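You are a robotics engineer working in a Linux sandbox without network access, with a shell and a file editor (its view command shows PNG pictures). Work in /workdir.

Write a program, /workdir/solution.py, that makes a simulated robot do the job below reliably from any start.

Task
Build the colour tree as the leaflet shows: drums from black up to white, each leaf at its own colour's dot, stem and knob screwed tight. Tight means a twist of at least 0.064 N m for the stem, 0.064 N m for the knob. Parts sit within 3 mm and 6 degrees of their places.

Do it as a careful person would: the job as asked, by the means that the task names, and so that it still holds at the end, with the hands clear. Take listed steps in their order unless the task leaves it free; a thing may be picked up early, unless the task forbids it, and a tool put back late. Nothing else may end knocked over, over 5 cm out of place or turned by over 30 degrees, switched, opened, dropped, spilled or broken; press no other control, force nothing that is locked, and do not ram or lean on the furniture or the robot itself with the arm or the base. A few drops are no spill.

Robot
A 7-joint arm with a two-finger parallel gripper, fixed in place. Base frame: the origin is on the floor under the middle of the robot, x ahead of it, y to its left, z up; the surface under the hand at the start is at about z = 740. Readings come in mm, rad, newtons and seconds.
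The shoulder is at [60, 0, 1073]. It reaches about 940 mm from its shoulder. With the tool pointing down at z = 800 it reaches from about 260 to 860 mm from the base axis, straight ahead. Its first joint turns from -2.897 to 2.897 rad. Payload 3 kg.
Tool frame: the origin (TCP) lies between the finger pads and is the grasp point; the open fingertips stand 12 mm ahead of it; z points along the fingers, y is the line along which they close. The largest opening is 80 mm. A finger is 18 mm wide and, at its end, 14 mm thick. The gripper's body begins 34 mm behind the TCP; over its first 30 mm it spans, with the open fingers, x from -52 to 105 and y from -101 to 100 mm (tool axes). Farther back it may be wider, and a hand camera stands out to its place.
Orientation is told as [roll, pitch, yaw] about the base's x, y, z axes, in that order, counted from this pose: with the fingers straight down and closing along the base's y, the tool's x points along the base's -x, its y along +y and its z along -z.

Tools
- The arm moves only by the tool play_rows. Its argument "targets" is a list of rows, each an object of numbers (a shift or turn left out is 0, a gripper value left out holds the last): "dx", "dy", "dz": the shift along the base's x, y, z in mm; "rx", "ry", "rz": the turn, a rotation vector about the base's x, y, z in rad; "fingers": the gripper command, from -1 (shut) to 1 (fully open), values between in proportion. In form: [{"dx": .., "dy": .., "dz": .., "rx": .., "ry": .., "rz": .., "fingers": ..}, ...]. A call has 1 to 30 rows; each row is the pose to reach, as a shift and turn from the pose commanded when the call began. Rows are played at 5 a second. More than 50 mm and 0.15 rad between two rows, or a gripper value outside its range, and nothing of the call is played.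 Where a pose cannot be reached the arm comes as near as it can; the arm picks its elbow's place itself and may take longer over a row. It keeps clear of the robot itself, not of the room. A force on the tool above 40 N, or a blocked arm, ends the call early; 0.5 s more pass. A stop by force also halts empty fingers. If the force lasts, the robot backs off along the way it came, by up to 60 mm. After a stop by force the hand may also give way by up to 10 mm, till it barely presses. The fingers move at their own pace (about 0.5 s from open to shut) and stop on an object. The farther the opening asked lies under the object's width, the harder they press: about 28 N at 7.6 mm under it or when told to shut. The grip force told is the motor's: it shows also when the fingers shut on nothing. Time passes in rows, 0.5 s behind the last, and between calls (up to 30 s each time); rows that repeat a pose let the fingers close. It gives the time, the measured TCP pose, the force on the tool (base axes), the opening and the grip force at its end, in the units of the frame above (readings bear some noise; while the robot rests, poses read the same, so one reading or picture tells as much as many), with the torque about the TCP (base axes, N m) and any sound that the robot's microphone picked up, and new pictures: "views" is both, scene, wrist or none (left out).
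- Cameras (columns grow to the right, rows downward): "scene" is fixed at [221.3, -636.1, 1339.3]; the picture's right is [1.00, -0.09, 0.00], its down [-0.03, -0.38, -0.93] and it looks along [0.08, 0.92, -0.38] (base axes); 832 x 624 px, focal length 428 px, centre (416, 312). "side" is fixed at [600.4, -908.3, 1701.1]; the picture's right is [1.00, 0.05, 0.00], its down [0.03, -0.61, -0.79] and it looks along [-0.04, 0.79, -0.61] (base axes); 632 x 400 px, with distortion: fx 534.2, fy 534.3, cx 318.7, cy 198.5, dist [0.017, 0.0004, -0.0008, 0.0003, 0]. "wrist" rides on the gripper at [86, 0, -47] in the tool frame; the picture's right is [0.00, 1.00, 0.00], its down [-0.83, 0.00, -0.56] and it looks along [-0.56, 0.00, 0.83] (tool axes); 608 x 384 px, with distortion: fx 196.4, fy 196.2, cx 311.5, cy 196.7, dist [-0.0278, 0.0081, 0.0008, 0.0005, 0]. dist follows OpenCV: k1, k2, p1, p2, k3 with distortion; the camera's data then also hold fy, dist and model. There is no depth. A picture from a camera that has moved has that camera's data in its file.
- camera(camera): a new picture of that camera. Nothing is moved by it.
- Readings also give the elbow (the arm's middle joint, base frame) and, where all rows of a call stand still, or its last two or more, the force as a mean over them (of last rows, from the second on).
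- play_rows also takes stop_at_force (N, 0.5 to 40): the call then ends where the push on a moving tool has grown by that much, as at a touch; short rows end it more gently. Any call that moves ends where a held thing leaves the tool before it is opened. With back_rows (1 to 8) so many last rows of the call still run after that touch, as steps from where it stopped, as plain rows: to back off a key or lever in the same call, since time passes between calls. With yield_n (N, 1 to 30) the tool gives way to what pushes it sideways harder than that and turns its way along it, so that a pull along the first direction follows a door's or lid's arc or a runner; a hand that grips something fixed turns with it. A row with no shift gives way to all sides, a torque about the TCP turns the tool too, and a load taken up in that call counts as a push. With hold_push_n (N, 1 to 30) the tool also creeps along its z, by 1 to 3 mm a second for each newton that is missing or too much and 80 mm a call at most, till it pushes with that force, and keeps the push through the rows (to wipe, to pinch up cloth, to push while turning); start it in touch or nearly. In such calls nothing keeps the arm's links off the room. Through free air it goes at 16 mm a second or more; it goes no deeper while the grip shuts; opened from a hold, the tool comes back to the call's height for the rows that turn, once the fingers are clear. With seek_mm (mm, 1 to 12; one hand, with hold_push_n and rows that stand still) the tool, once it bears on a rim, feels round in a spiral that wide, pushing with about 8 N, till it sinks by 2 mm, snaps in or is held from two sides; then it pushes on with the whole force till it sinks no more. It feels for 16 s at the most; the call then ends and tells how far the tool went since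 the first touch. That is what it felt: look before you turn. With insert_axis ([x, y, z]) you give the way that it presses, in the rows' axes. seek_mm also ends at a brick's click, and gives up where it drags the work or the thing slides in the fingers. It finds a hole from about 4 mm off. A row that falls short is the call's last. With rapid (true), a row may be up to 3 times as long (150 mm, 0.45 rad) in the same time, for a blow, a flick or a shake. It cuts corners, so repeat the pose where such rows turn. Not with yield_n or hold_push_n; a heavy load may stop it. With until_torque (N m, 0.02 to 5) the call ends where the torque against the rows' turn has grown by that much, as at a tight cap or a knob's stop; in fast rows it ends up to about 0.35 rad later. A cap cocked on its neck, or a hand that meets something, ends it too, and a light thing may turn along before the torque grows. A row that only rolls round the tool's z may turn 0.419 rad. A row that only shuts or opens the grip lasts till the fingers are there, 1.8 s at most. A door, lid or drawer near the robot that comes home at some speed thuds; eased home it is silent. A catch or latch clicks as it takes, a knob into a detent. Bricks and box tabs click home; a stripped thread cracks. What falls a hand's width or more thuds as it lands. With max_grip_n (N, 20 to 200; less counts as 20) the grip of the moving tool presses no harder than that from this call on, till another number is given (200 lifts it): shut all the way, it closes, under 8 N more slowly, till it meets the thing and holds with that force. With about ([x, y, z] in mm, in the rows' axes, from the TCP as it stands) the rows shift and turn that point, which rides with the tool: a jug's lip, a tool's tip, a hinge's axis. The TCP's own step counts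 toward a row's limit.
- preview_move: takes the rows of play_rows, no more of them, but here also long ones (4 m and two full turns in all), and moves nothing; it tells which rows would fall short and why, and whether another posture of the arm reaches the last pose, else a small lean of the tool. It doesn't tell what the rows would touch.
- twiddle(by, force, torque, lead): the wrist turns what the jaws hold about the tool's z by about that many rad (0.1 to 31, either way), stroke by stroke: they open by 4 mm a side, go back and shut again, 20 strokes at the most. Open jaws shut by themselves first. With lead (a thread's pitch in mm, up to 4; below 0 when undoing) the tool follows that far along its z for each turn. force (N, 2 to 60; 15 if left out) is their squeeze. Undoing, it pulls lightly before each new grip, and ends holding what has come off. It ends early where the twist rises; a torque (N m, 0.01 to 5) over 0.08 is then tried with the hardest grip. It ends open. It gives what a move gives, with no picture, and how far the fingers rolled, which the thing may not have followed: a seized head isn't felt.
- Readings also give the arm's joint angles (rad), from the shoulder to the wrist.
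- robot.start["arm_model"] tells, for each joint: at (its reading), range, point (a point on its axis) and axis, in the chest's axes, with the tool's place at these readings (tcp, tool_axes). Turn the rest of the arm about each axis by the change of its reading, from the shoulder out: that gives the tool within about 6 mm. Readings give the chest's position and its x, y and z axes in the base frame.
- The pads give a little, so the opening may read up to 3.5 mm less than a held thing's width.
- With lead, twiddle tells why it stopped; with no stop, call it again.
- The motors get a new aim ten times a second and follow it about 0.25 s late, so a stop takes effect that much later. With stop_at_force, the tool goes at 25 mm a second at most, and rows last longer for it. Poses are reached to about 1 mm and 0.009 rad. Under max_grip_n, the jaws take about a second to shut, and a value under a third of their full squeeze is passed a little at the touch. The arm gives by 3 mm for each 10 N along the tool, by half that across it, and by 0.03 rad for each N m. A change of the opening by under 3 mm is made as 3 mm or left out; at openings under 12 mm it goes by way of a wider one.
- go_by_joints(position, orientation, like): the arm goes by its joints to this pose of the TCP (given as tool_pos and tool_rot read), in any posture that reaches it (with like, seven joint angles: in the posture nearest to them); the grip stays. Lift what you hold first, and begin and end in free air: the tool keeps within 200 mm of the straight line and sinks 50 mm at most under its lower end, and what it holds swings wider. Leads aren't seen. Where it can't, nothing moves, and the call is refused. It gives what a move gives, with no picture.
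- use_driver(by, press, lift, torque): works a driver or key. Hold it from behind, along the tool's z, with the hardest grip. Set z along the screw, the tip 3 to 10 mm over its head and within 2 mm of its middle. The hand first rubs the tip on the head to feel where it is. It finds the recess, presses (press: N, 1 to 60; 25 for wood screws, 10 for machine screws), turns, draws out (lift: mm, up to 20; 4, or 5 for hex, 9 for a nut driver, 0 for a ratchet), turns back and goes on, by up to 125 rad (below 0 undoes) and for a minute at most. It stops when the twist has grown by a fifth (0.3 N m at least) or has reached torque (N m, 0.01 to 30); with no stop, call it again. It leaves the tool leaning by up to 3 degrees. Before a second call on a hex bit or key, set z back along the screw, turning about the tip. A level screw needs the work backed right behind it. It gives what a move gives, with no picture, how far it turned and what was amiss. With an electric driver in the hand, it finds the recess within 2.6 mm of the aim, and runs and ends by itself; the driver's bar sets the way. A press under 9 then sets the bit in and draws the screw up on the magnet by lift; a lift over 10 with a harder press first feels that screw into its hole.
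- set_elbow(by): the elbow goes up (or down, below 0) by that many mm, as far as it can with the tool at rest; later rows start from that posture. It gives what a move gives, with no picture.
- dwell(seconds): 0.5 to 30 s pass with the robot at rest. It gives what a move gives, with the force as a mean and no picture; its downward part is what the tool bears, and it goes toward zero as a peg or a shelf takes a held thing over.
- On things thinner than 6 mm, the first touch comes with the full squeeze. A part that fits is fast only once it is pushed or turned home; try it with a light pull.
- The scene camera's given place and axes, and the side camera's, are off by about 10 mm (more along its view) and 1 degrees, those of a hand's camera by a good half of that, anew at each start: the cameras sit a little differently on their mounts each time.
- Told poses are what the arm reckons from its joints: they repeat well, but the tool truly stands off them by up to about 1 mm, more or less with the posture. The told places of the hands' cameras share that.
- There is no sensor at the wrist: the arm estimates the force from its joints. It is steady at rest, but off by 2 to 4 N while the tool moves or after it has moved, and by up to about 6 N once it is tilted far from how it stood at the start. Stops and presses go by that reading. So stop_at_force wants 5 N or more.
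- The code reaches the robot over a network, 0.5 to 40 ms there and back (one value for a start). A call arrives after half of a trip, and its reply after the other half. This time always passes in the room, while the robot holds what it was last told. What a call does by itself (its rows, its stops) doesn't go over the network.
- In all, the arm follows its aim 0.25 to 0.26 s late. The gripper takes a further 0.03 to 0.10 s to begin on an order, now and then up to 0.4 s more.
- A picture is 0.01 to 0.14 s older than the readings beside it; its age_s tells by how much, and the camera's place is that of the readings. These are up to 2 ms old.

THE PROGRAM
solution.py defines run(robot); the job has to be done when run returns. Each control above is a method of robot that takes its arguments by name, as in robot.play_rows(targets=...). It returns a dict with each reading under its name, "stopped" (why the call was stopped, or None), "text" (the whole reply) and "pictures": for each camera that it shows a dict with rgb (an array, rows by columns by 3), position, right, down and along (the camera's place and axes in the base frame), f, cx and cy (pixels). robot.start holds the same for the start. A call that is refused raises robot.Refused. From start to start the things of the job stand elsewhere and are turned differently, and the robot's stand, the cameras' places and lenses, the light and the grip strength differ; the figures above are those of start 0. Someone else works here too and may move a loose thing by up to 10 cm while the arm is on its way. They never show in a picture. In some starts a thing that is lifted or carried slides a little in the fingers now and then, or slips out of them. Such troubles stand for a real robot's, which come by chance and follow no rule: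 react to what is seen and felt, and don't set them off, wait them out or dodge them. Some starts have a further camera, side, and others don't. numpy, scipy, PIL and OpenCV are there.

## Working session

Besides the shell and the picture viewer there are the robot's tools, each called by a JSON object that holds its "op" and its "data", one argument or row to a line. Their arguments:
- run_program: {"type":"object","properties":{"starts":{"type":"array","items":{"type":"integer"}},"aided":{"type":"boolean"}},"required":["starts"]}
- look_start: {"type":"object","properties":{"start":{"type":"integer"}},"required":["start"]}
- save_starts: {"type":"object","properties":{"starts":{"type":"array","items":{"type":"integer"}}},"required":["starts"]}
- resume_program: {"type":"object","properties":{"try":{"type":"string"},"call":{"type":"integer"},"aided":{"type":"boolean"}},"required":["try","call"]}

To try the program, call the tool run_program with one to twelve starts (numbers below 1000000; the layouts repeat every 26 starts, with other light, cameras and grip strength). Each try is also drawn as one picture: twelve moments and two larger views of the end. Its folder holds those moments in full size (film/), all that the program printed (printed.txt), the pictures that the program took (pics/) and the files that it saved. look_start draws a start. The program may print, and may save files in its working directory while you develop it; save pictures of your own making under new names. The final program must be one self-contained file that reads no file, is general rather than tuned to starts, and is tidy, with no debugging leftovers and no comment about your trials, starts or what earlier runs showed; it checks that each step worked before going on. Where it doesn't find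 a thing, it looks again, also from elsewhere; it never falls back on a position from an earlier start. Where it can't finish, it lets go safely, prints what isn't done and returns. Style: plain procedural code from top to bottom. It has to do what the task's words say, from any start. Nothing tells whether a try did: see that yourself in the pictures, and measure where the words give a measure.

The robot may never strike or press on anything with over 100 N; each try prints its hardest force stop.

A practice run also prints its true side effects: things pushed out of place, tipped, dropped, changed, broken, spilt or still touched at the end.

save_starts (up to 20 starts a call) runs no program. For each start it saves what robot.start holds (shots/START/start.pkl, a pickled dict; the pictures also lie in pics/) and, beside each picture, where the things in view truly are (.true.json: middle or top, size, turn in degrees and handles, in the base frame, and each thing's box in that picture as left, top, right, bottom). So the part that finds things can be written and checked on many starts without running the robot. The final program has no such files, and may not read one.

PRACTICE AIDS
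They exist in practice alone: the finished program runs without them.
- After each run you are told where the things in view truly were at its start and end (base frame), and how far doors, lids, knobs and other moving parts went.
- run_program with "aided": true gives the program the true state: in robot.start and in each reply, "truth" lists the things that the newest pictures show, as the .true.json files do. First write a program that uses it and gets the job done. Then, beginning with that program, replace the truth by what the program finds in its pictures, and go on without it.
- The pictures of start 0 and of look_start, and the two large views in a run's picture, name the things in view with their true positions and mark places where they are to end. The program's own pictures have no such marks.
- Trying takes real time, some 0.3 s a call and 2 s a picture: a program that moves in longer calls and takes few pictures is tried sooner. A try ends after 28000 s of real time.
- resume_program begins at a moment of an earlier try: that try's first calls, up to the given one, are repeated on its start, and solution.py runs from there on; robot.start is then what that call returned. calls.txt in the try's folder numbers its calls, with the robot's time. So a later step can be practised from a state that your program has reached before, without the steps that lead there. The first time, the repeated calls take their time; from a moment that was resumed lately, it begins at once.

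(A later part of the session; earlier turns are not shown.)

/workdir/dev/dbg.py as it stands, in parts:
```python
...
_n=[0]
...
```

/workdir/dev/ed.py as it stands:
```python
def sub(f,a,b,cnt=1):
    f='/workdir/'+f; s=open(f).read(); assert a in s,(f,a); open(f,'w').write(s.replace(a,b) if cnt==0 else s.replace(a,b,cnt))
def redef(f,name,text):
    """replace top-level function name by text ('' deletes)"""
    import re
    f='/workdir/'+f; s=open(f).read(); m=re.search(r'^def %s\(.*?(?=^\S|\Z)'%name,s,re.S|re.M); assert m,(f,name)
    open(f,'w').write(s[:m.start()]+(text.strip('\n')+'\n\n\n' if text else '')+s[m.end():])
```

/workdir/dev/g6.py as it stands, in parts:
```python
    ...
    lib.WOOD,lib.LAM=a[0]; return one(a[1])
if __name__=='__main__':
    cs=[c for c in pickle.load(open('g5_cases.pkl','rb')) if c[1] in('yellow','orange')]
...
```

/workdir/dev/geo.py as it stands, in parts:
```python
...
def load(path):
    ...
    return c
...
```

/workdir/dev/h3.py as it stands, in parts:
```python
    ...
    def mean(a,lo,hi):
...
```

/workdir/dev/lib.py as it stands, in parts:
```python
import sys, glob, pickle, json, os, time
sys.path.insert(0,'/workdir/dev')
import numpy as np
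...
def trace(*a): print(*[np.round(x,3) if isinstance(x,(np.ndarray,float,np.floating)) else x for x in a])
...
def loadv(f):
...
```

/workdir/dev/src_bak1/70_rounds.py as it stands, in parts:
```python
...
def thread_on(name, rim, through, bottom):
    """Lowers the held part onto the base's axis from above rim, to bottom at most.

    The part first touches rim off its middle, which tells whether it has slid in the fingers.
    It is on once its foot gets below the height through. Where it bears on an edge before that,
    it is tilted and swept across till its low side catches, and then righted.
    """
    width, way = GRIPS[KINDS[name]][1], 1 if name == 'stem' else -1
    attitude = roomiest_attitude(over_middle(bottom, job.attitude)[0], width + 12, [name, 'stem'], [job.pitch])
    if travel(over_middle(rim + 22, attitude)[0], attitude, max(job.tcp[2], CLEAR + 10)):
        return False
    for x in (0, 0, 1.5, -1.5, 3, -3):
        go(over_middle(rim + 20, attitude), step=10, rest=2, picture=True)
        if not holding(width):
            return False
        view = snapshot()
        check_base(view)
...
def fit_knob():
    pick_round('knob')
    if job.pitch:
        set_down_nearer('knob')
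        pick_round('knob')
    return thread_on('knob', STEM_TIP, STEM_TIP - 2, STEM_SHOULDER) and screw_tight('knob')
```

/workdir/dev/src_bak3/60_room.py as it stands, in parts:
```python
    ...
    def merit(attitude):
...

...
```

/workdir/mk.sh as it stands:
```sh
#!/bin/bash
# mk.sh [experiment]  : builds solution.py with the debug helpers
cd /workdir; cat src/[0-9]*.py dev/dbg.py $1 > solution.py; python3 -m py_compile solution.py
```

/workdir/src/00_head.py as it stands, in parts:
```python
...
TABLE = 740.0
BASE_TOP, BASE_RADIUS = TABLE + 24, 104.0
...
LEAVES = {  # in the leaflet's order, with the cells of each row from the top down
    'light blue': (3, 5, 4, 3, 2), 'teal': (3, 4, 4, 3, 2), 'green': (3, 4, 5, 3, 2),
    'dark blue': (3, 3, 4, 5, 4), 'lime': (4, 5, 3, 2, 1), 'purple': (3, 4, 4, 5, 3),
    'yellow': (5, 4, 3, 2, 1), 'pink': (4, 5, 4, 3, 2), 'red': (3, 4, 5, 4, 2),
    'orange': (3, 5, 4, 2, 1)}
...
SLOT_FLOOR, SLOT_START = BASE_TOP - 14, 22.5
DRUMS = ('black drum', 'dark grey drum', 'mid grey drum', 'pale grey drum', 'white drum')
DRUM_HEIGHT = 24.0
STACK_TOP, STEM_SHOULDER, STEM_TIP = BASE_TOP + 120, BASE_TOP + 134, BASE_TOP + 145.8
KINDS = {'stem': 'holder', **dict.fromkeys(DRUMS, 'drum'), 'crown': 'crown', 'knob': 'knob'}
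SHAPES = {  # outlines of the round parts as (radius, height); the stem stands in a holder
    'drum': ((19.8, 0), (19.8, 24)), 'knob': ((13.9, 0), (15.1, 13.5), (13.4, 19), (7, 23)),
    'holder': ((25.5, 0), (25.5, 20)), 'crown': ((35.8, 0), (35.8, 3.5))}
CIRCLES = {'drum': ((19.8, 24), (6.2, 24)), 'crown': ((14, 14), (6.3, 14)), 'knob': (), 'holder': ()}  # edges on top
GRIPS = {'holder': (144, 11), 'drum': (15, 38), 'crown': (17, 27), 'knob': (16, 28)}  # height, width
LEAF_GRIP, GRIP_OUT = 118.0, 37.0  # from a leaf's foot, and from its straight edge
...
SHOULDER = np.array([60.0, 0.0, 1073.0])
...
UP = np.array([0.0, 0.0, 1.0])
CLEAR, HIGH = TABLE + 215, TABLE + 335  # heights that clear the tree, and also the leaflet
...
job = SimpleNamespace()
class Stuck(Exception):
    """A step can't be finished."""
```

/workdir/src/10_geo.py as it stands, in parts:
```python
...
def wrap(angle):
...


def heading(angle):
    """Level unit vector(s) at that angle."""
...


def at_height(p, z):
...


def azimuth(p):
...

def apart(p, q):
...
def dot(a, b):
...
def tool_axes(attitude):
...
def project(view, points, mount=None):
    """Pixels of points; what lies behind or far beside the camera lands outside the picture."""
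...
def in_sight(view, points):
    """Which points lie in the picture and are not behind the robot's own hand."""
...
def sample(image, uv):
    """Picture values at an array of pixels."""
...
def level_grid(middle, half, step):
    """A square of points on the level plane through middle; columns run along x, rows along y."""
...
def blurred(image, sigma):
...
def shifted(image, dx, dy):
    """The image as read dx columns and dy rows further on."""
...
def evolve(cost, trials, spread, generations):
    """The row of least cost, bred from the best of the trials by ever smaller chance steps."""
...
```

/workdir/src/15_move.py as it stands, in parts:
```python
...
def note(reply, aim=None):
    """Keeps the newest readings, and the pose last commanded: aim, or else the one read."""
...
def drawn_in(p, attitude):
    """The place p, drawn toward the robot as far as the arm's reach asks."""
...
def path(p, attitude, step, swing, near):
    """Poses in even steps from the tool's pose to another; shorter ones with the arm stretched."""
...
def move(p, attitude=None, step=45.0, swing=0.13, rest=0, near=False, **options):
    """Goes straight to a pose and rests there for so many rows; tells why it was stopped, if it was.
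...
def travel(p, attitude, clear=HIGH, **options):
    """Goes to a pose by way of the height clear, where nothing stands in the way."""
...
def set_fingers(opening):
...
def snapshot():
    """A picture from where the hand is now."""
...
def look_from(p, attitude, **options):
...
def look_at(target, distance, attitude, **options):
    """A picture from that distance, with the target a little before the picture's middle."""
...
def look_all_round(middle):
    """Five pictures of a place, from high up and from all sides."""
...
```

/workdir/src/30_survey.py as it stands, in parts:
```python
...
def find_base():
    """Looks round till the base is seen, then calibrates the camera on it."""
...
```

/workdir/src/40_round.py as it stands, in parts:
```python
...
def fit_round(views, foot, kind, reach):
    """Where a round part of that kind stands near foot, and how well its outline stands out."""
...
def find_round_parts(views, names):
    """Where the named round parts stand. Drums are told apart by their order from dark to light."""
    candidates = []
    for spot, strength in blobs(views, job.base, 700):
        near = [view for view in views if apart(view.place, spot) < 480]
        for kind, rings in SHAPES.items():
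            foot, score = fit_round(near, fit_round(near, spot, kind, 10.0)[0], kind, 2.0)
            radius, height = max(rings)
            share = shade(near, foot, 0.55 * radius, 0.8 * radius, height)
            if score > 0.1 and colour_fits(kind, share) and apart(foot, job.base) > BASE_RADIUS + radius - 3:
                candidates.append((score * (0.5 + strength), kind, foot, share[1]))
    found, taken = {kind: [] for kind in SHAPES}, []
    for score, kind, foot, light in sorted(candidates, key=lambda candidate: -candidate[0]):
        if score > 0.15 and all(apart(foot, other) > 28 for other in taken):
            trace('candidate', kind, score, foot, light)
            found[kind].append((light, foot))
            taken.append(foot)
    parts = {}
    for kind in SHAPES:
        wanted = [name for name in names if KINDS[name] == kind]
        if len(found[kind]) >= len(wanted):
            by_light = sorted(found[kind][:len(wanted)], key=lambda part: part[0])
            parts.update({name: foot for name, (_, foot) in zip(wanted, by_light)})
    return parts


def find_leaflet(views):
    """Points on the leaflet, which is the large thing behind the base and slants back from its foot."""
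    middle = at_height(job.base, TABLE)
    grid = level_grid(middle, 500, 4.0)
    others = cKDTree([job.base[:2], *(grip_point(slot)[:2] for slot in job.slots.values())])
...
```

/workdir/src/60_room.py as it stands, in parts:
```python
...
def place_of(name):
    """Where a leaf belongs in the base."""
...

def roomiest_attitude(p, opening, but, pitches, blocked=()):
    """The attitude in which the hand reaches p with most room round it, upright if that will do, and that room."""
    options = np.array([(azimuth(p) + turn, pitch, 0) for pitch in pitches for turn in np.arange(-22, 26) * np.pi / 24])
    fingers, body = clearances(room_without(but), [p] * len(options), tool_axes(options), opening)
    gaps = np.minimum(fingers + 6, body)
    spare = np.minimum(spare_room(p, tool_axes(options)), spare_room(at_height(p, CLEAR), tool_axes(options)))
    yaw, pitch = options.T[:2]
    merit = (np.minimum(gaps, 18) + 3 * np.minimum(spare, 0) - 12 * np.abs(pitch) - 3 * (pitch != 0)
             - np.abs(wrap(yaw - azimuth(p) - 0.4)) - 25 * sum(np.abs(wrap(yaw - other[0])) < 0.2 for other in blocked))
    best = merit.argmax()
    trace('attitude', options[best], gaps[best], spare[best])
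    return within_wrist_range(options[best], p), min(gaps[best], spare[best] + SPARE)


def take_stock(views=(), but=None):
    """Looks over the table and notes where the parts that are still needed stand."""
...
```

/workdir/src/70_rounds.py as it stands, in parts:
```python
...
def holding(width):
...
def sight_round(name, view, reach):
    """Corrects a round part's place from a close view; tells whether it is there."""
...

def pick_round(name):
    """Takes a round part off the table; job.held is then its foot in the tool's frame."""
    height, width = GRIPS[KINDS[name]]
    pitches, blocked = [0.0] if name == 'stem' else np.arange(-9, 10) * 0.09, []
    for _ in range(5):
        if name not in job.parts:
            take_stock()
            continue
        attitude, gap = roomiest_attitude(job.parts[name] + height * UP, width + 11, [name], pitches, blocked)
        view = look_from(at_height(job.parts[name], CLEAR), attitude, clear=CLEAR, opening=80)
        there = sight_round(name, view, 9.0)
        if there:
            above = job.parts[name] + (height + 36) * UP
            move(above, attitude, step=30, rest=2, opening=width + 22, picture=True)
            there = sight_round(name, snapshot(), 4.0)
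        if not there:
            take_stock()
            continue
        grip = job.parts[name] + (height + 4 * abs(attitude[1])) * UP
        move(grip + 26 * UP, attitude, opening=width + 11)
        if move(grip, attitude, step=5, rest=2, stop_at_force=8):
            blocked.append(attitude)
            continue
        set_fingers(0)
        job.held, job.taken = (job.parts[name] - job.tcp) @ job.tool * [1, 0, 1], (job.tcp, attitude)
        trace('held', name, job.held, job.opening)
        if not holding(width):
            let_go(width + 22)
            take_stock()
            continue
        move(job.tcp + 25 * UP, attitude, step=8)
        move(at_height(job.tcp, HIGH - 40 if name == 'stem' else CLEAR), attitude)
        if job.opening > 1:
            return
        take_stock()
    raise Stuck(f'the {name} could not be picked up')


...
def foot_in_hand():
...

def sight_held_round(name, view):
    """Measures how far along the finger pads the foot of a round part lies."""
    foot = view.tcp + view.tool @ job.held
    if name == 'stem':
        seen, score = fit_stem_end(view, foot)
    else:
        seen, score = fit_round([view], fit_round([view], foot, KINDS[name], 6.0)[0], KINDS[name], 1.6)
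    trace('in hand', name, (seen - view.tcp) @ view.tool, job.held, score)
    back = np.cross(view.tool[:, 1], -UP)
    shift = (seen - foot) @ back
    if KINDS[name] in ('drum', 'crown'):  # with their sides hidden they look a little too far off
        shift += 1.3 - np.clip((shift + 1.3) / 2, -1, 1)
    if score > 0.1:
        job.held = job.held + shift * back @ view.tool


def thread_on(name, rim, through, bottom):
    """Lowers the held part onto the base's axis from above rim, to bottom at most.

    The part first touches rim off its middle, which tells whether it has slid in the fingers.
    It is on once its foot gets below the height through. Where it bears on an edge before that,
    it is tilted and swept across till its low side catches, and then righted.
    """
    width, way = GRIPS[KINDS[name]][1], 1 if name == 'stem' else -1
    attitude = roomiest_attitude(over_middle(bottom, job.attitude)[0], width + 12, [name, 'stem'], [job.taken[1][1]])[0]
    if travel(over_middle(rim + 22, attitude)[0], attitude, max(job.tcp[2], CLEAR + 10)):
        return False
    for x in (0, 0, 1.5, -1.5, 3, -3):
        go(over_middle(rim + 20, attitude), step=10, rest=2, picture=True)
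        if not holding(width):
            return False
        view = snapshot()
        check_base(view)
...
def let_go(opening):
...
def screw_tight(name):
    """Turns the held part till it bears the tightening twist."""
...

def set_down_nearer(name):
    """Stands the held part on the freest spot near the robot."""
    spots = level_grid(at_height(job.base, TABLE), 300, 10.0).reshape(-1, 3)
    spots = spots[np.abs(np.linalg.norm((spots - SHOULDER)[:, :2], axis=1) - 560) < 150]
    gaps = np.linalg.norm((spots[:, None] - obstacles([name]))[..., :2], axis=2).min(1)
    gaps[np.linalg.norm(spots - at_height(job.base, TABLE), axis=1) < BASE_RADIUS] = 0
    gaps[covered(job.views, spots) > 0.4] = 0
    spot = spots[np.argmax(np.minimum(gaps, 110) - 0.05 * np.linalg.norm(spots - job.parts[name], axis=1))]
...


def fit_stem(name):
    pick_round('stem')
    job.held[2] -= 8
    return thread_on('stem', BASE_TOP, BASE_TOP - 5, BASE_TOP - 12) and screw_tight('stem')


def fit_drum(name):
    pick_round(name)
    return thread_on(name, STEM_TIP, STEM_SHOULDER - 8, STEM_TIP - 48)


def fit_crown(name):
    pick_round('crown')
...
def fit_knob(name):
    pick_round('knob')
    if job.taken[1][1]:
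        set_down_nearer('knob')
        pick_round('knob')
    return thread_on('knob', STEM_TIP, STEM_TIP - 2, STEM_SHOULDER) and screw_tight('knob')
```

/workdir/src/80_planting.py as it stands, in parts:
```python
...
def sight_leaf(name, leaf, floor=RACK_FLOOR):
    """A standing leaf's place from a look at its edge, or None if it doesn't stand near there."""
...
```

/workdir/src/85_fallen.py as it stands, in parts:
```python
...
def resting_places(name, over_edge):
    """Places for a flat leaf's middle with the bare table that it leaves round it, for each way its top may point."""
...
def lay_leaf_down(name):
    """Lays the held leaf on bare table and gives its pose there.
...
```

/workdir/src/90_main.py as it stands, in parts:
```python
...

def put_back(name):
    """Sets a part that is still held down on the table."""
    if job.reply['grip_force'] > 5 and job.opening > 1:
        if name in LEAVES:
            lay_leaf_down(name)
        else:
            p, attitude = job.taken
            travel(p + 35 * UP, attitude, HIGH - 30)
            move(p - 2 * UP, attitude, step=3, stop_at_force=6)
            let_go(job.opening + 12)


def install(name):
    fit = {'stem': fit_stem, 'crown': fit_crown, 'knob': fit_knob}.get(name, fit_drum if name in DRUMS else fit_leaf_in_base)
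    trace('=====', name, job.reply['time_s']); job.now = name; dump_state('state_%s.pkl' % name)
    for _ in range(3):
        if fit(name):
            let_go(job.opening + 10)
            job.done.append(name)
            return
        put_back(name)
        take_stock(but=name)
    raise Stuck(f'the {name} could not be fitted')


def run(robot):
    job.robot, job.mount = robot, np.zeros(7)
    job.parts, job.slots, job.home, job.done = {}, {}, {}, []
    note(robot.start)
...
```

```bash
cd /workdir; cat > src/75_strays.py <<'EOF'
# ---------------------------------------------------------------- picking up a fallen round part
# Its pose is the middle of its bulk and its axis.

def round_evidence(view, kind):
    """For each pixel, from -1 to 1, how well its tint suits a round part of that kind."""
    ratio = np.log((blurred(view.rgb, 0.7) + 4) / (job.table_colour + 4))
    off = np.linalg.norm(ratio[..., 1:] - ratio[..., :1] - TINTS[kind], axis=2)
    return np.clip(2 - off / 0.15, -1, 1).astype(np.float32)


def taken_by_others(name, points):
    """Which points lie in another round part, or in what stands on the base's axis."""
    feet = [(foot, max(SHAPES[KINDS[other]])[0], 170 if other == 'stem' else 24) for other, foot in job.parts.items()
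            if other != name and (other == 'stem' or other not in job.done)]
    feet.append((at_height(job.base, TABLE), 19.8, 24 + DRUM_HEIGHT * len(set(DRUMS) & set(job.done))))
    return np.any([(np.linalg.norm((points - foot)[..., :2], axis=-1) < radius + 8) & (points[..., 2] < foot[2] + height + 4)
                   for foot, radius, height in feet], 0)


def tinted_places(views, name):
    """Places where a small thing shows in a round part's tint, the likeliest first."""
    grid = level_grid(at_height(job.base, TABLE), 700, 4.0) + np.array([12, 38, 146])[:, None, None, None] * UP
    total, count = 0.0, 0.3
    for view in views:
        seen = in_sight(view, grid) * np.minimum(1, (400 / np.linalg.norm(grid - view.place, axis=-1)) ** 4)
        total, count = total + seen * sample(round_evidence(view, KINDS[name]), project(view, grid)), count + seen
    radius = max(SHAPES[KINDS[name]])[0]
    volume = np.array([blurred(layer, radius / 8) - np.sort(
        [shifted(layer, *way[:2] * (radius + 28) / 4) for way in heading(np.arange(16) * np.pi / 8)], 0)[6:13].mean(0)
        for layer in (total / count).astype(np.float32)])
    peaks = np.array([layer == cv2.dilate(volume.max(0), np.ones((17, 17))) for layer in volume])
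    peaks &= ~taken_by_others(name, grid)
    trace('tinted', np.sort(volume[peaks])[::-1][:5])
    return grid[peaks][np.argsort(-volume[peaks])[:3]]


def fit_loose_round(views, name, middle):
    """The pose near middle in which a round part best fits the views, and how clearly its outline shows."""
    radius, length = BULKS[KINDS[name]]
    angles = np.radians([0, 0, 0, 0, 25, 50, 77, 103, 130, 155])
    ends = np.r_[-1, -0.4, 0.4, np.ones(7)]
    shape = np.c_[radius * np.cos(angles), radius * np.sin(angles), ends * length / 2]
    shape = np.concatenate([shape, -shape])
    layered = [np.dstack([round_evidence(view, KINDS[name]), np.log(view.rgb + 12)]) for view in views]

    def cost(trials, blur=1.0):
        axis = trials[:, 3:] / np.linalg.norm(trials[:, 3:], axis=1, keepdims=True)
        bottom = trials[:, 2] - np.abs(axis[:, 2]) * length / 2 - np.hypot(*axis.T[:2]) * radius
        total = 0.1 * np.maximum(TABLE - 2 - bottom, 0) + taken_by_others(name, trials[:, :3])
        for view, image in zip(views, layered):
            ray = view.place - trials[:, :3]
            facing = axis * np.sign(dot(axis, ray))[:, None]
            side = np.cross(ray, facing)
            side /= np.linalg.norm(side, axis=1, keepdims=True)
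            rim = shape @ np.stack([side, np.cross(side, facing), facing], 1)
            inside, outside = (sample(image, project(view, trials[:, None, :3] + rim * (1 + out * blur / radius)))
                               for out in (-2, 2))
            step = np.linalg.norm((inside - outside)[..., 1:], axis=2)
            total = total + ((outside - inside)[..., 0] - 2 * step / (step + 0.25)).mean(1) / len(views) / 4
        return total

    chance, spread = np.random.default_rng(1), np.array([5, 5, 5, 0.25, 0.25, 0.25])
    trials = np.c_[middle + chance.normal(size=(6000, 3)) * 16, Rotation.random(6000, 1).as_matrix()[:, 0]]
    first = evolve(lambda rows: cost(rows, 3.0), trials, spread, 8)
    fits = np.array([evolve(cost, np.tile([*first[:3], *axis], (30, 1)), 0.7 * spread, 20)
                     for axis in (UP, *heading(np.arange(3) * np.pi / 3))])
    best = fits[cost(fits).argmin()]
    trace('fits', -cost(fits))
    return (best[:3], best[3:] / np.linalg.norm(best[3:]) * np.sign(best[5])), -cost(best[None])[0]


EOF
python3 - <<'EOF'
import sys; sys.path.insert(0,'/workdir/dev')
from ed import *
sub('src/00_head.py',"GRIPS = {","""BULKS = {'drum': (19.8, 24), 'crown': (35.8, 3.5), 'knob': (14.5, 21)}  # radius, length
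TINTS = {'drum': (0.25, 0.63), 'crown': (-0.1, -0.4), 'knob': (0.25, 0.63)}  # log green and blue to red, against the table
GRIPS = {""")
sub('src/00_head.py',"'holder': (144, 11)","'holder': (137, 11)")
EOF
cat > dev/g10.py <<'EOF'
import lib
from lib import *
out=[]; lib.trace=lambda *a:out.append(a)
def cases(pat='037_*'):
    for f in sorted(glob.glob(f'/workdir/runs/{pat}/case_*.pkl')):
        c=pickle.load(open(f,'rb')); vars(job).update(c['job']); d=os.path.dirname(f)
        vs=[loadv(f'{d}/view{c["first"]+k:03d}.pkl') for k in range(14)]
        yield f[14:].replace('/case','').replace('.pkl',''),c,vs[:9],vs[9:]
if __name__=='__main__':
  for tag,c,sv,vs in cases():
    name=c['name']; t=c['truth']; p=np.array(t['centre']); out.clear()
    if name=='crown' and t['tilt']==0: p[2]-=5.25
    t0=time.time(); pl=tinted_places(sv,name); d=np.linalg.norm((pl-p)[:,:2],axis=1); k=d.argmin(); t1=time.time()
    (m,a),q=fit_loose_round(vs,name,pl[k] if d[k]<30 else p+[6,-6,5])
    print(tag[4:],name[:9].ljust(9),'z',p[2],'rank',k if d[k]<30 else '-',np.round(out[0][1][:4],1),'| err',np.round(m-p,0),'tilt',t['tilt'],np.degrees(np.arccos(a[2])).round(),'q',round(q,2),np.round(out[1][1],2),round(t1-t0,1),round(time.time()-t1,1))
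EOF
cd dev; python3 g10.py
```

```text
start1_0 dark grey z 776.0 rank 0 [1.6 1.  0.9 0.8] | err [ 2. -0. -1.] tilt 0 6.0 q 0.65 [0.65 0.64 0.58 0.6 ] 1.9 1.2
start1_1 mid grey  z 752.0 rank 0 [1.6 1.  0.8 0.8] | err [ 1. -1. -0.] tilt 0 5.0 q 0.65 [0.65 0.51 0.65 0.51] 1.9 1.1
start1_3 white dru z 787.0 rank 0 [1.  0.9 0.8 0.8] | err [ 0. -0. -2.] tilt 90 85.0 q 0.43 [0.42 0.43 0.39 0.43] 1.6 1.1
start1_4 crown     z 741.75 rank - [0.9 0.6 0.6 0.6] | err [ 0. -1.  2.] tilt 0 4.0 q 0.56 [0.56 0.56 0.55 0.56] 1.9 1.2
start10_0 black dru z 776.0 rank 0 [1.5 0.8 0.8 0.7] | err [ 2. -1. -1.] tilt 0 9.0 q 0.6 [0.6  0.6  0.56 0.6 ] 1.6 1.1
start10_1 dark grey z 776.0 rank 0 [1.6 0.8 0.8 0.7] | err [ 1. -1.  1.] tilt 180 1.0 q 0.52 [0.52 0.52 0.47 0.46] 1.8 1.1
start10_2 mid grey  z 752.0 rank - [0.8 0.8 0.7 0.7] | err [-29. -28.  16.] tilt 180 16.0 q 0.5 [0.5  0.5  0.5  0.48] 1.5 1.1
start10_3 pale grey z 752.0 rank 0 [0.9 0.8 0.8 0.7] | err [-0. -1.  2.] tilt 0 5.0 q 0.63 [0.63 0.51 0.52 0.6 ] 1.7 1.1
start10_4 white dru z 759.0 rank 0 [1.3 0.8 0.8 0.7] | err [ 1. -1.  1.] tilt 90 88.0 q 0.68 [0.56 0.55 0.68 0.68] 1.5 1.1
start10_5 crown     z 765.75 rank 0 [0.9 0.8 0.7 0.7] | err [2. 2. 6.] tilt 0 9.0 q 0.48 [0.48 0.48 0.48 0.47] 1.7 1.2
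start12_0 black dru z 783.0 rank 0 [1.2 0.9 0.8 0.8] | err [-1. -1. -1.] tilt 90 90.0 q 0.59 [0.54 0.59 0.59 0.54] 1.7 1.2
start12_1 dark grey z 752.0 rank 0 [1.4 0.9 0.8 0.7] | err [-1. -1. -0.] tilt 0 2.0 q 0.64 [0.64 0.53 0.53 0.53] 1.5 1.1
start12_2 mid grey  z 783.0 rank 0 [1.6 1.2 0.9 0.8] | err [-0. -1.  0.] tilt 90 89.0 q 0.61 [0.55 0.5  0.61 0.61] 1.6 1.2
start12_3 pale grey z 752.0 rank 0 [1.5 1.2 0.9 0.8] | err [ 1. -1.  5.] tilt 0 20.0 q 0.56 [0.56 0.56 0.5  0.48] 1.5 1.1
start12_4 white dru z 752.0 rank 0 [1.6 1.2 0.9 0.8] | err [ 0. -0.  3.] tilt 0 2.0 q 0.8 [0.8  0.62 0.63 0.61] 1.6 1.1
start12_5 crown     z 752.0 rank 2 [0.7 0.7 0.6 0.6] | err [-4. -1.  7.] tilt 154 19.0 q 0.51 [0.51 0.51 0.51 0.51] 1.8 1.1
start14_0 dark grey z 759.0 rank 0 [1.3 1.1 0.9 0.9] | err [-1.  1. -1.] tilt 90 90.0 q 0.57 [0.47 0.46 0.57 0.57] 1.6 1.1
start14_1 mid grey  z 752.0 rank 0 [1.6 1.1 0.9 0.9] | err [ 1. -0.  0.] tilt 0 3.0 q 0.68 [0.68 0.51 0.51 0.51] 1.8 1.1
start14_2 pale grey z 759.0 rank 0 [1.4 1.1 0.9 0.9] | err [0. 1. 1.] tilt 90 89.0 q 0.69 [0.58 0.69 0.56 0.69] 1.8 1.2
start14_3 white dru z 776.0 rank 0 [1.6 1.4 1.1 0.9] | err [ 1. -0.  1.] tilt 0 1.0 q 0.82 [0.82 0.82 0.82 0.71] 1.7 1.1
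start14_4 crown     z 880.75 rank 1 [1.  1.  0.9 0.8] | err [ 1. -1.  4.] tilt 0 10.0 q 0.64 [0.64 0.43 0.48 0.44] 1.6 1.2
start15_0 black dru z 752.0 rank 0 [1.5 1.  0.8 0.7] | err [-1. -1.  5.] tilt 0 23.0 q 0.56 [0.56 0.52 0.52 0.51] 1.6 1.1
start15_1 dark grey z 752.0 rank 0 [1.6 1.  0.8 0.7] | err [-0.  1. -0.] tilt 180 5.0 q 0.58 [0.58 0.5  0.51 0.51] 1.6 1.0
start15_2 mid grey  z 787.0 rank - [1.  0.8 0.8 0.7] | err [ 5. -5.  5.] tilt 90 33.0 q 0.34 [0.34 0.34 0.34 0.33] 1.6 1.0
start15_3 pale grey z 776.0 rank 0 [1.6 1.  0.8 0.8] | err [-1.  0.  3.] tilt 0 4.0 q 0.72 [0.72 0.72 0.67 0.67] 1.5 1.1
start15_4 white dru z 783.0 rank 0 [1.6 1.  0.8 0.7] | err [-1.  1.  3.] tilt 90 90.0 q 0.73 [0.64 0.64 0.73 0.73] 1.6 1.2
start15_5 crown     z 741.75 rank 0 [1.1 0.9 0.8 0.8] | err [ 1. -0.  2.] tilt 0 6.0 q 0.57 [0.57 0.57 0.57 0.57] 1.7 1.1
start16_0 black dru z 776.0 rank 0 [1.5 1.  0.8 0.7] | err [-0. -1. -0.] tilt 0 5.0 q 0.55 [0.55 0.48 0.49 0.55] 1.8 1.1
start16_1 dark grey z 787.0 rank 1 [0.9 0.8 0.8 0.7] | err [-3.  1. -3.] tilt 90 86.0 q 0.36 [0.35 0.36 0.36 0.32] 1.6 1.0
start16_2 mid grey  z 759.0 rank 0 [1.3 1.  0.8 0.7] | err [-1. -2.  1.] tilt 90 87.0 q 0.48 [0.48 0.48 0.46 0.48] 1.6 1.2
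start16_3 pale grey z 776.0 rank 0 [1.6 1.  0.8 0.7] | err [-2. -0.  1.] tilt 180 3.0 q 0.66 [0.65 0.65 0.66 0.66] 1.6 1.0
start16_4 white dru z 752.0 rank 0 [1.6 1.  0.8 0.7] | err [-1. -1.  3.] tilt 180 3.0 q 0.75 [0.75 0.62 0.61 0.6 ] 1.5 1.2
start16_5 crown     z 783.0 rank - [0.8 0.6 0.4 0.4] | err [-6.  2.  2.] tilt 21 31.0 q 0.48 [0.48 0.48 0.48 0.48] 1.5 0.9
start19_0 black dru z 776.0 rank 0 [1.5 1.2 0.9 0.9] | err [ 2. -1. -3.] tilt 0 13.0 q 0.64 [0.64 0.61 0.63 0.64] 1.5 1.1
start19_1 dark grey z 783.0 rank 0 [1.6 1.2 0.9 0.9] | err [ 1. -0. -2.] tilt 90 87.0 q 0.52 [0.46 0.52 0.52 0.52] 1.7 1.0
start19_3 pale grey z 752.0 rank 0 [1.6 1.6 1.2 0.9] | err [ 1. -1.  0.] tilt 0 4.0 q 0.66 [0.66 0.54 0.53 0.53] 1.5 1.1
start19_4 white dru z 787.0 rank - [1.6 1.2 0.9 0.9] | err [ 2.  0. -3.] tilt 90 20.0 q 0.4 [0.4  0.39 0.37 0.39] 1.6 1.1
start19_5 crown     z 765.75 rank - [0.9 0.9 0.7 0.7] | err [ 2. -4.  6.] tilt 0 20.0 q 0.41 [0.41 0.36 0.41 0.41] 1.6 1.2
```

```bash
cd /workdir; grep -h "^in hand stem" runs/0[2-3]*/log.txt | tr -d '[]' | awk '{print $5}' | sort -n | awk '{a[NR]=$1} END{print NR, a[1],a[8],a[int(NR*0.25)],a[int(NR/2)],a[int(NR*0.75)],a[NR-3],a[NR]}'; for f in runs/0[2-3]*/log.txt; do grep -c "^felt stem" $f; done | sort -n | uniq -c | tr '\n' ';'
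cat > /tmp/e.py <<'EOF'
import sys; sys.path.insert(0,'/workdir/dev')
from ed import *
open('/workdir/src/75_strays.py','a').write('''def find_loose_round(name):
    """Looks at the likely places from all round; gives the pose in which the part shows most clearly, or None."""
    best = (0.35, None)
    for middle in [job.parts[name] + 10 * UP, *tinted_places(job.views, name)]:
        pose, clearness = fit_loose_round(look_all_round(middle), name, middle)
        trace('loose', name, pose[0], 'tilt', np.degrees(np.arccos(pose[1][2])), clearness)
        best = max(best, (clearness, pose), key=lambda option: option[0])
        if best[0] > 0.5:
            break
    return best[1]


def stand_up(name, pose, blocked):
    """Takes a round part from wherever it lies, and sets it on the table as nearly upright as the hand can."""
    (middle, axis), (height, width) = pose, GRIPS[KINDS[name]]
    grip = middle + (height - BULKS[KINDS[name]][1] / 2) * axis * (axis[2] > 0.7)
    attitude, gap = roomiest_attitude(grip, width + 14, [name], np.arange(-9, 10) * 0.09, blocked, axis)
    if gap < -6:
        raise Stuck(f'the {name} lies where the hand cannot get at it')
    blocked.append(attitude)
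    travel(grip + 45 * UP, attitude, opening=width + 14)
    move(grip, attitude, step=4, rest=2, stop_at_force=7)
    if job.tcp[2] < grip[2] + 5:
        set_fingers(0)
    trace('gripped', job.tcp - grip, job.opening)
    if not holding(width):
        return let_go(width + 14)
    move(job.tcp + 25 * UP, attitude, step=8)
    pitch = attitude[1] - np.arctan2(axis @ heading(attitude[0]), axis[2])
    pitches = pitch + np.pi * np.array([0, -1, 1] if name in DRUMS else [0])
    pitch = min(pitches, key=lambda option: abs(option - 0.25))
    set_down(name, np.clip(pitch, -0.4, 0.95), height + 6)


def recover_round(name):
    """Finds a round part that is not where it stood, and has it stand on the table."""
    blocked = []
    for _ in range(6):
        take_stock()
        if name == 'stem' or name not in job.parts:
            return
        pose = find_loose_round(name)
        if pose is None:
            raise Stuck(f'the {name} was not found')
        job.parts[name] = at_height(pose[0], TABLE)
        if pose[1][2] > 0.8 and pose[0][2] < TABLE + BULKS[KINDS[name]][1] / 2 + 8:
            return
        stand_up(name, pose, blocked)
    raise Stuck(f'the {name} could not be stood up')


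''')
redef('src/70_rounds.py','set_down_nearer','''def set_down(name, pitch, height):
    """Sets the held round part on a free spot, which it touches with the fingers at about that height."""
    handy = SHOULDER + 520 * heading(azimuth(job.tcp))
    spot = min(resting_places(name, False)[0], key=lambda spot: apart(spot, handy))
    attitude = roomiest_attitude(spot + height * UP, 50, [name], [pitch])[0]
    travel(spot + (height + 25) * UP, attitude)
    move(spot + (height - 12) * UP, attitude, step=3, stop_at_force=6)
    job.parts[name] = spot
    let_go(job.opening + 20)
''')
sub('src/70_rounds.py',"        set_down_nearer('knob')\n","        set_down('knob', job.attitude[1], job.held[2])\n")
redef('src/70_rounds.py','pick_round','''def pick_round(name):
    """Takes a round part off the table; job.held is then its foot in the tool's frame."""
    height, width = GRIPS[KINDS[name]]
    pitches, blocked = [0.0] if name == 'stem' else np.arange(-9, 10) * 0.09, []
    for attempt in range(6):
        if attempt or name not in job.parts:
            recover_round(name)
        if name not in job.parts:
            continue
        attitude = roomiest_attitude(job.parts[name] + height * UP, width + 11, [name], pitches, blocked)[0]
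        if not sight_round(name, look_from(at_height(job.parts[name], CLEAR), attitude, clear=CLEAR, opening=80), 9.0):
            continue
        move(job.parts[name] + (height + 36) * UP, attitude, step=30, rest=2, opening=width + 22, picture=True)
        if not sight_round(name, snapshot(), 4.0):
            continue
        grip = job.parts[name] + (height + 4 * abs(attitude[1])) * UP
        move(grip + 26 * UP, attitude, opening=width + 11)
        if move(grip, attitude, step=5, rest=2, stop_at_force=8):
            blocked.append(attitude)
        else:
            set_fingers(0)
        job.held, job.pitch = (job.parts[name] - job.tcp) @ job.tool * [1, 0, 1], attitude[1]
        trace('held', name, job.held, job.opening)
        if holding(width):
            move(job.tcp + 25 * UP, attitude, step=8)
            move(at_height(job.tcp, HIGH - 40 if name == 'stem' else CLEAR), attitude)
        if holding(width):
            return
        let_go(width + 22)
    raise Stuck(f'the {name} could not be picked up')
''')
sub('src/70_rounds.py',"[job.taken[1][1]]","[job.pitch]")
sub('src/70_rounds.py',"if job.taken[1][1]:","if job.pitch:")
sub('src/70_rounds.py',"set_down('knob', job.attitude[1], job.held[2])","set_down('knob', job.pitch, job.held[2])")
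sub('src/60_room.py','''def roomiest_attitude(p, opening, but, pitches, blocked=()):
    """The attitude in which the hand reaches p with most room round it, upright if that will do, and that room."""''','''def roomiest_attitude(p, opening, but, pitches, blocked=(), axis=UP):
    """The attitude, shutting across axis, that leaves the hand most room at p, and that room. Upright is preferred."""''')
sub('src/60_room.py','''    best = merit.argmax()
    trace('attitude\'''','''    best = (merit - 300 * np.abs(tool_axes(options)[:, :, 1] @ axis)).argmax()
    trace('attitude\'''')
sub('src/40_round.py','''    for kind in SHAPES:
        wanted = [name for name in names if KINDS[name] == kind]
        if len(found[kind]) >= len(wanted):
            by_light = sorted(found[kind][:len(wanted)], key=lambda part: part[0])
            parts.update({name: foot for name, (_, foot) in zip(wanted, by_light)})
''','''    for kind in SHAPES:
        wanted, new = [name for name in names if KINDS[name] == kind], []
        for light, foot in found[kind]:
            unmoved = [name for name in wanted if name in job.parts and apart(job.parts[name], foot) < 8]
            if unmoved:
                parts[unmoved[0]] = foot
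                wanted.remove(unmoved[0])
            else:
                new.append((light, foot))
        if len(new) >= len(wanted):
            parts.update(zip(wanted, (foot for _, foot in sorted(new[:len(wanted)], key=lambda part: part[0]))))
''')
EOF
python3 /tmp/e.py; grep -n "job.taken" src/*.py; grep -n "^def rack_of" -A4 src/60_room.py >/dev/null; python3 - <<'EOF'
import sys; sys.path.insert(0,'/workdir/dev')
import lib; from lib import *
a=np.array([0.3,0.5,0]); print(tool_axes(a)[:,2], heading(0.3))
EOF
```

```text
87 -2.917 -0.992 -0.44 -0.062 0.332 1.019 1.951
      8 0;     57 1;     12 2;      1 4;      1 5;      1 18;      1 24;src/90_main.py:9:            p, attitude = job.taken
[-0.458 -0.142 -0.878] [0.955 0.296 0.   ]
```

```bash
cd /workdir; cat > /tmp/e.py <<'EOF'
import sys; sys.path.insert(0,'/workdir/dev')
from ed import *
redef('src/90_main.py','put_back','''def put_back(name):
    """Sets a part that is still held down on the table, or the stem in its holder."""
    if job.reply['grip_force'] < 5 or job.opening < 1:
        return
    if name in LEAVES:
        lay_leaf_down(name)
    elif name == 'stem':
        p = job.parts['stem'] + 8 * UP - job.tool @ job.held
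        travel(p + 30 * UP, job.attitude)
        move(p - 2 * UP, step=3, stop_at_force=6)
        let_go(job.opening + 12)
    else:
        set_down(name, job.pitch, job.held[2])


def in_place(name):
    """Whether a look shows a drum, a leaf or the crown in its place on the tree."""
    if name in LEAVES:
        place = place_of(name)
        leaf = sight_leaf(name, place, SLOT_FLOOR)
        trace('placed', name, leaf is not None and leaf - place)
        return leaf is not None and apart(leaf, place) < 3 and abs(wrap(leaf[2] - place[2])) < 0.1
    foot = at_height(job.base, STACK_TOP if name == 'crown' else BASE_TOP + DRUM_HEIGHT * DRUMS.index(name))
    view = look_at(foot + 12 * UP, 200, (azimuth(foot), 0.15, 0), clear=CLEAR, opening=80)
    seen, score = fit_round([view], foot, KINDS[name], 2.4)
    trace('placed', name, seen - foot, score, _n[0])
    return score > 0.2
''')
sub('src/90_main.py','''            let_go(job.opening + 10)
            job.done''','''            let_go(job.opening + 10)
            if name not in ('stem', 'knob'): in_place(name)
            job.done''')
sub('src/90_main.py','''        put_back(name)
        take_stock(but=name)
''','''        put_back(name)
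''')
sub('src/70_rounds.py','''        sight_held_round(name, view)
''','''        sight_held_round(name, view)
        if name == 'stem':
            attitude[1] = -np.arctan2(job.held[0], job.held[2])
''')
redef('src/70_rounds.py','fit_stem','''def fit_stem(name):
    pick_round('stem')
    job.held[2] -= 8
    usual = job.held
    if not thread_on('stem', BASE_TOP, BASE_TOP - 5, BASE_TOP - 12):
        return False
    if np.linalg.norm(job.held - usual) > 5:  # it has slid or swung, and is taken anew
        p = at_height(job.base, foot_in_hand()[2] + usual[2])
        set_fingers(22)
        move(p, (job.attitude[0], 0, 0), step=5, rest=1)
    return screw_tight('stem')
''')
EOF
python3 /tmp/e.py
cat > dev/x38.py <<'EOF'
# stem gripped too high; then every drum dropped once and recovered
_thread=thread_on; _dropped=set()
def thread_on(name,*a):
    if name in _dropped or name in ('stem','knob'): return _thread(name,*a)
    _dropped.add(name); rng=_rng
    way=rng.choice([0,1,2,2,4]); a=job.attitude.copy(); start=job.tcp.copy(); tree=at_height(job.base,CLEAR+10)
    if way==0: p=start+(tree-start)*rng.uniform(0,0.7); a[1:]+=rng.normal(size=2)*0.15
    if way==1: p=at_height(tree,STEM_TIP+30)+rng.uniform(8,20)*heading(rng.uniform(0,7))
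    if way==2: p=tree+rng.uniform(45,95)*heading(rng.uniform(0,7)); a[1:]+=rng.normal(size=2)*0.1
    if way==4: p=at_height(start,775); a[1]=0.95; a[2]=0
    travel(drawn_in(p,a),a,CLEAR+10); trace('DROP',name,way,job.tcp)
    set_fingers(70); move(at_height(job.tcp,HIGH),near=True); set_fingers(0)
    return False
_pick=pick_round
def pick_round(name):
    if name!='stem': return _pick(name)
    GRIPS['holder']=(137+SLID,11); _pick(name); GRIPS['holder']=(137,11); job.held[2]-=SLID
def run(robot):
    global _rng,SLID
    job.robot, job.mount = robot, np.zeros(7)
    job.parts, job.slots, job.home, job.done = {}, {}, {}, []
    note(robot.start)
    _rng=np.random.default_rng(int(abs(job.tcp[0])*10)); SLID=int(_rng.choice([0,15,19,23])); print('slid',SLID)
    take_stock(find_base())
    for name in ['stem',*DRUMS]:
        try: install(name); print(name,'ok')
        except Stuck as e: print(name,'FAILED',e); break
EOF
./mk.sh dev/x38.py
```

```text
(no output)
```

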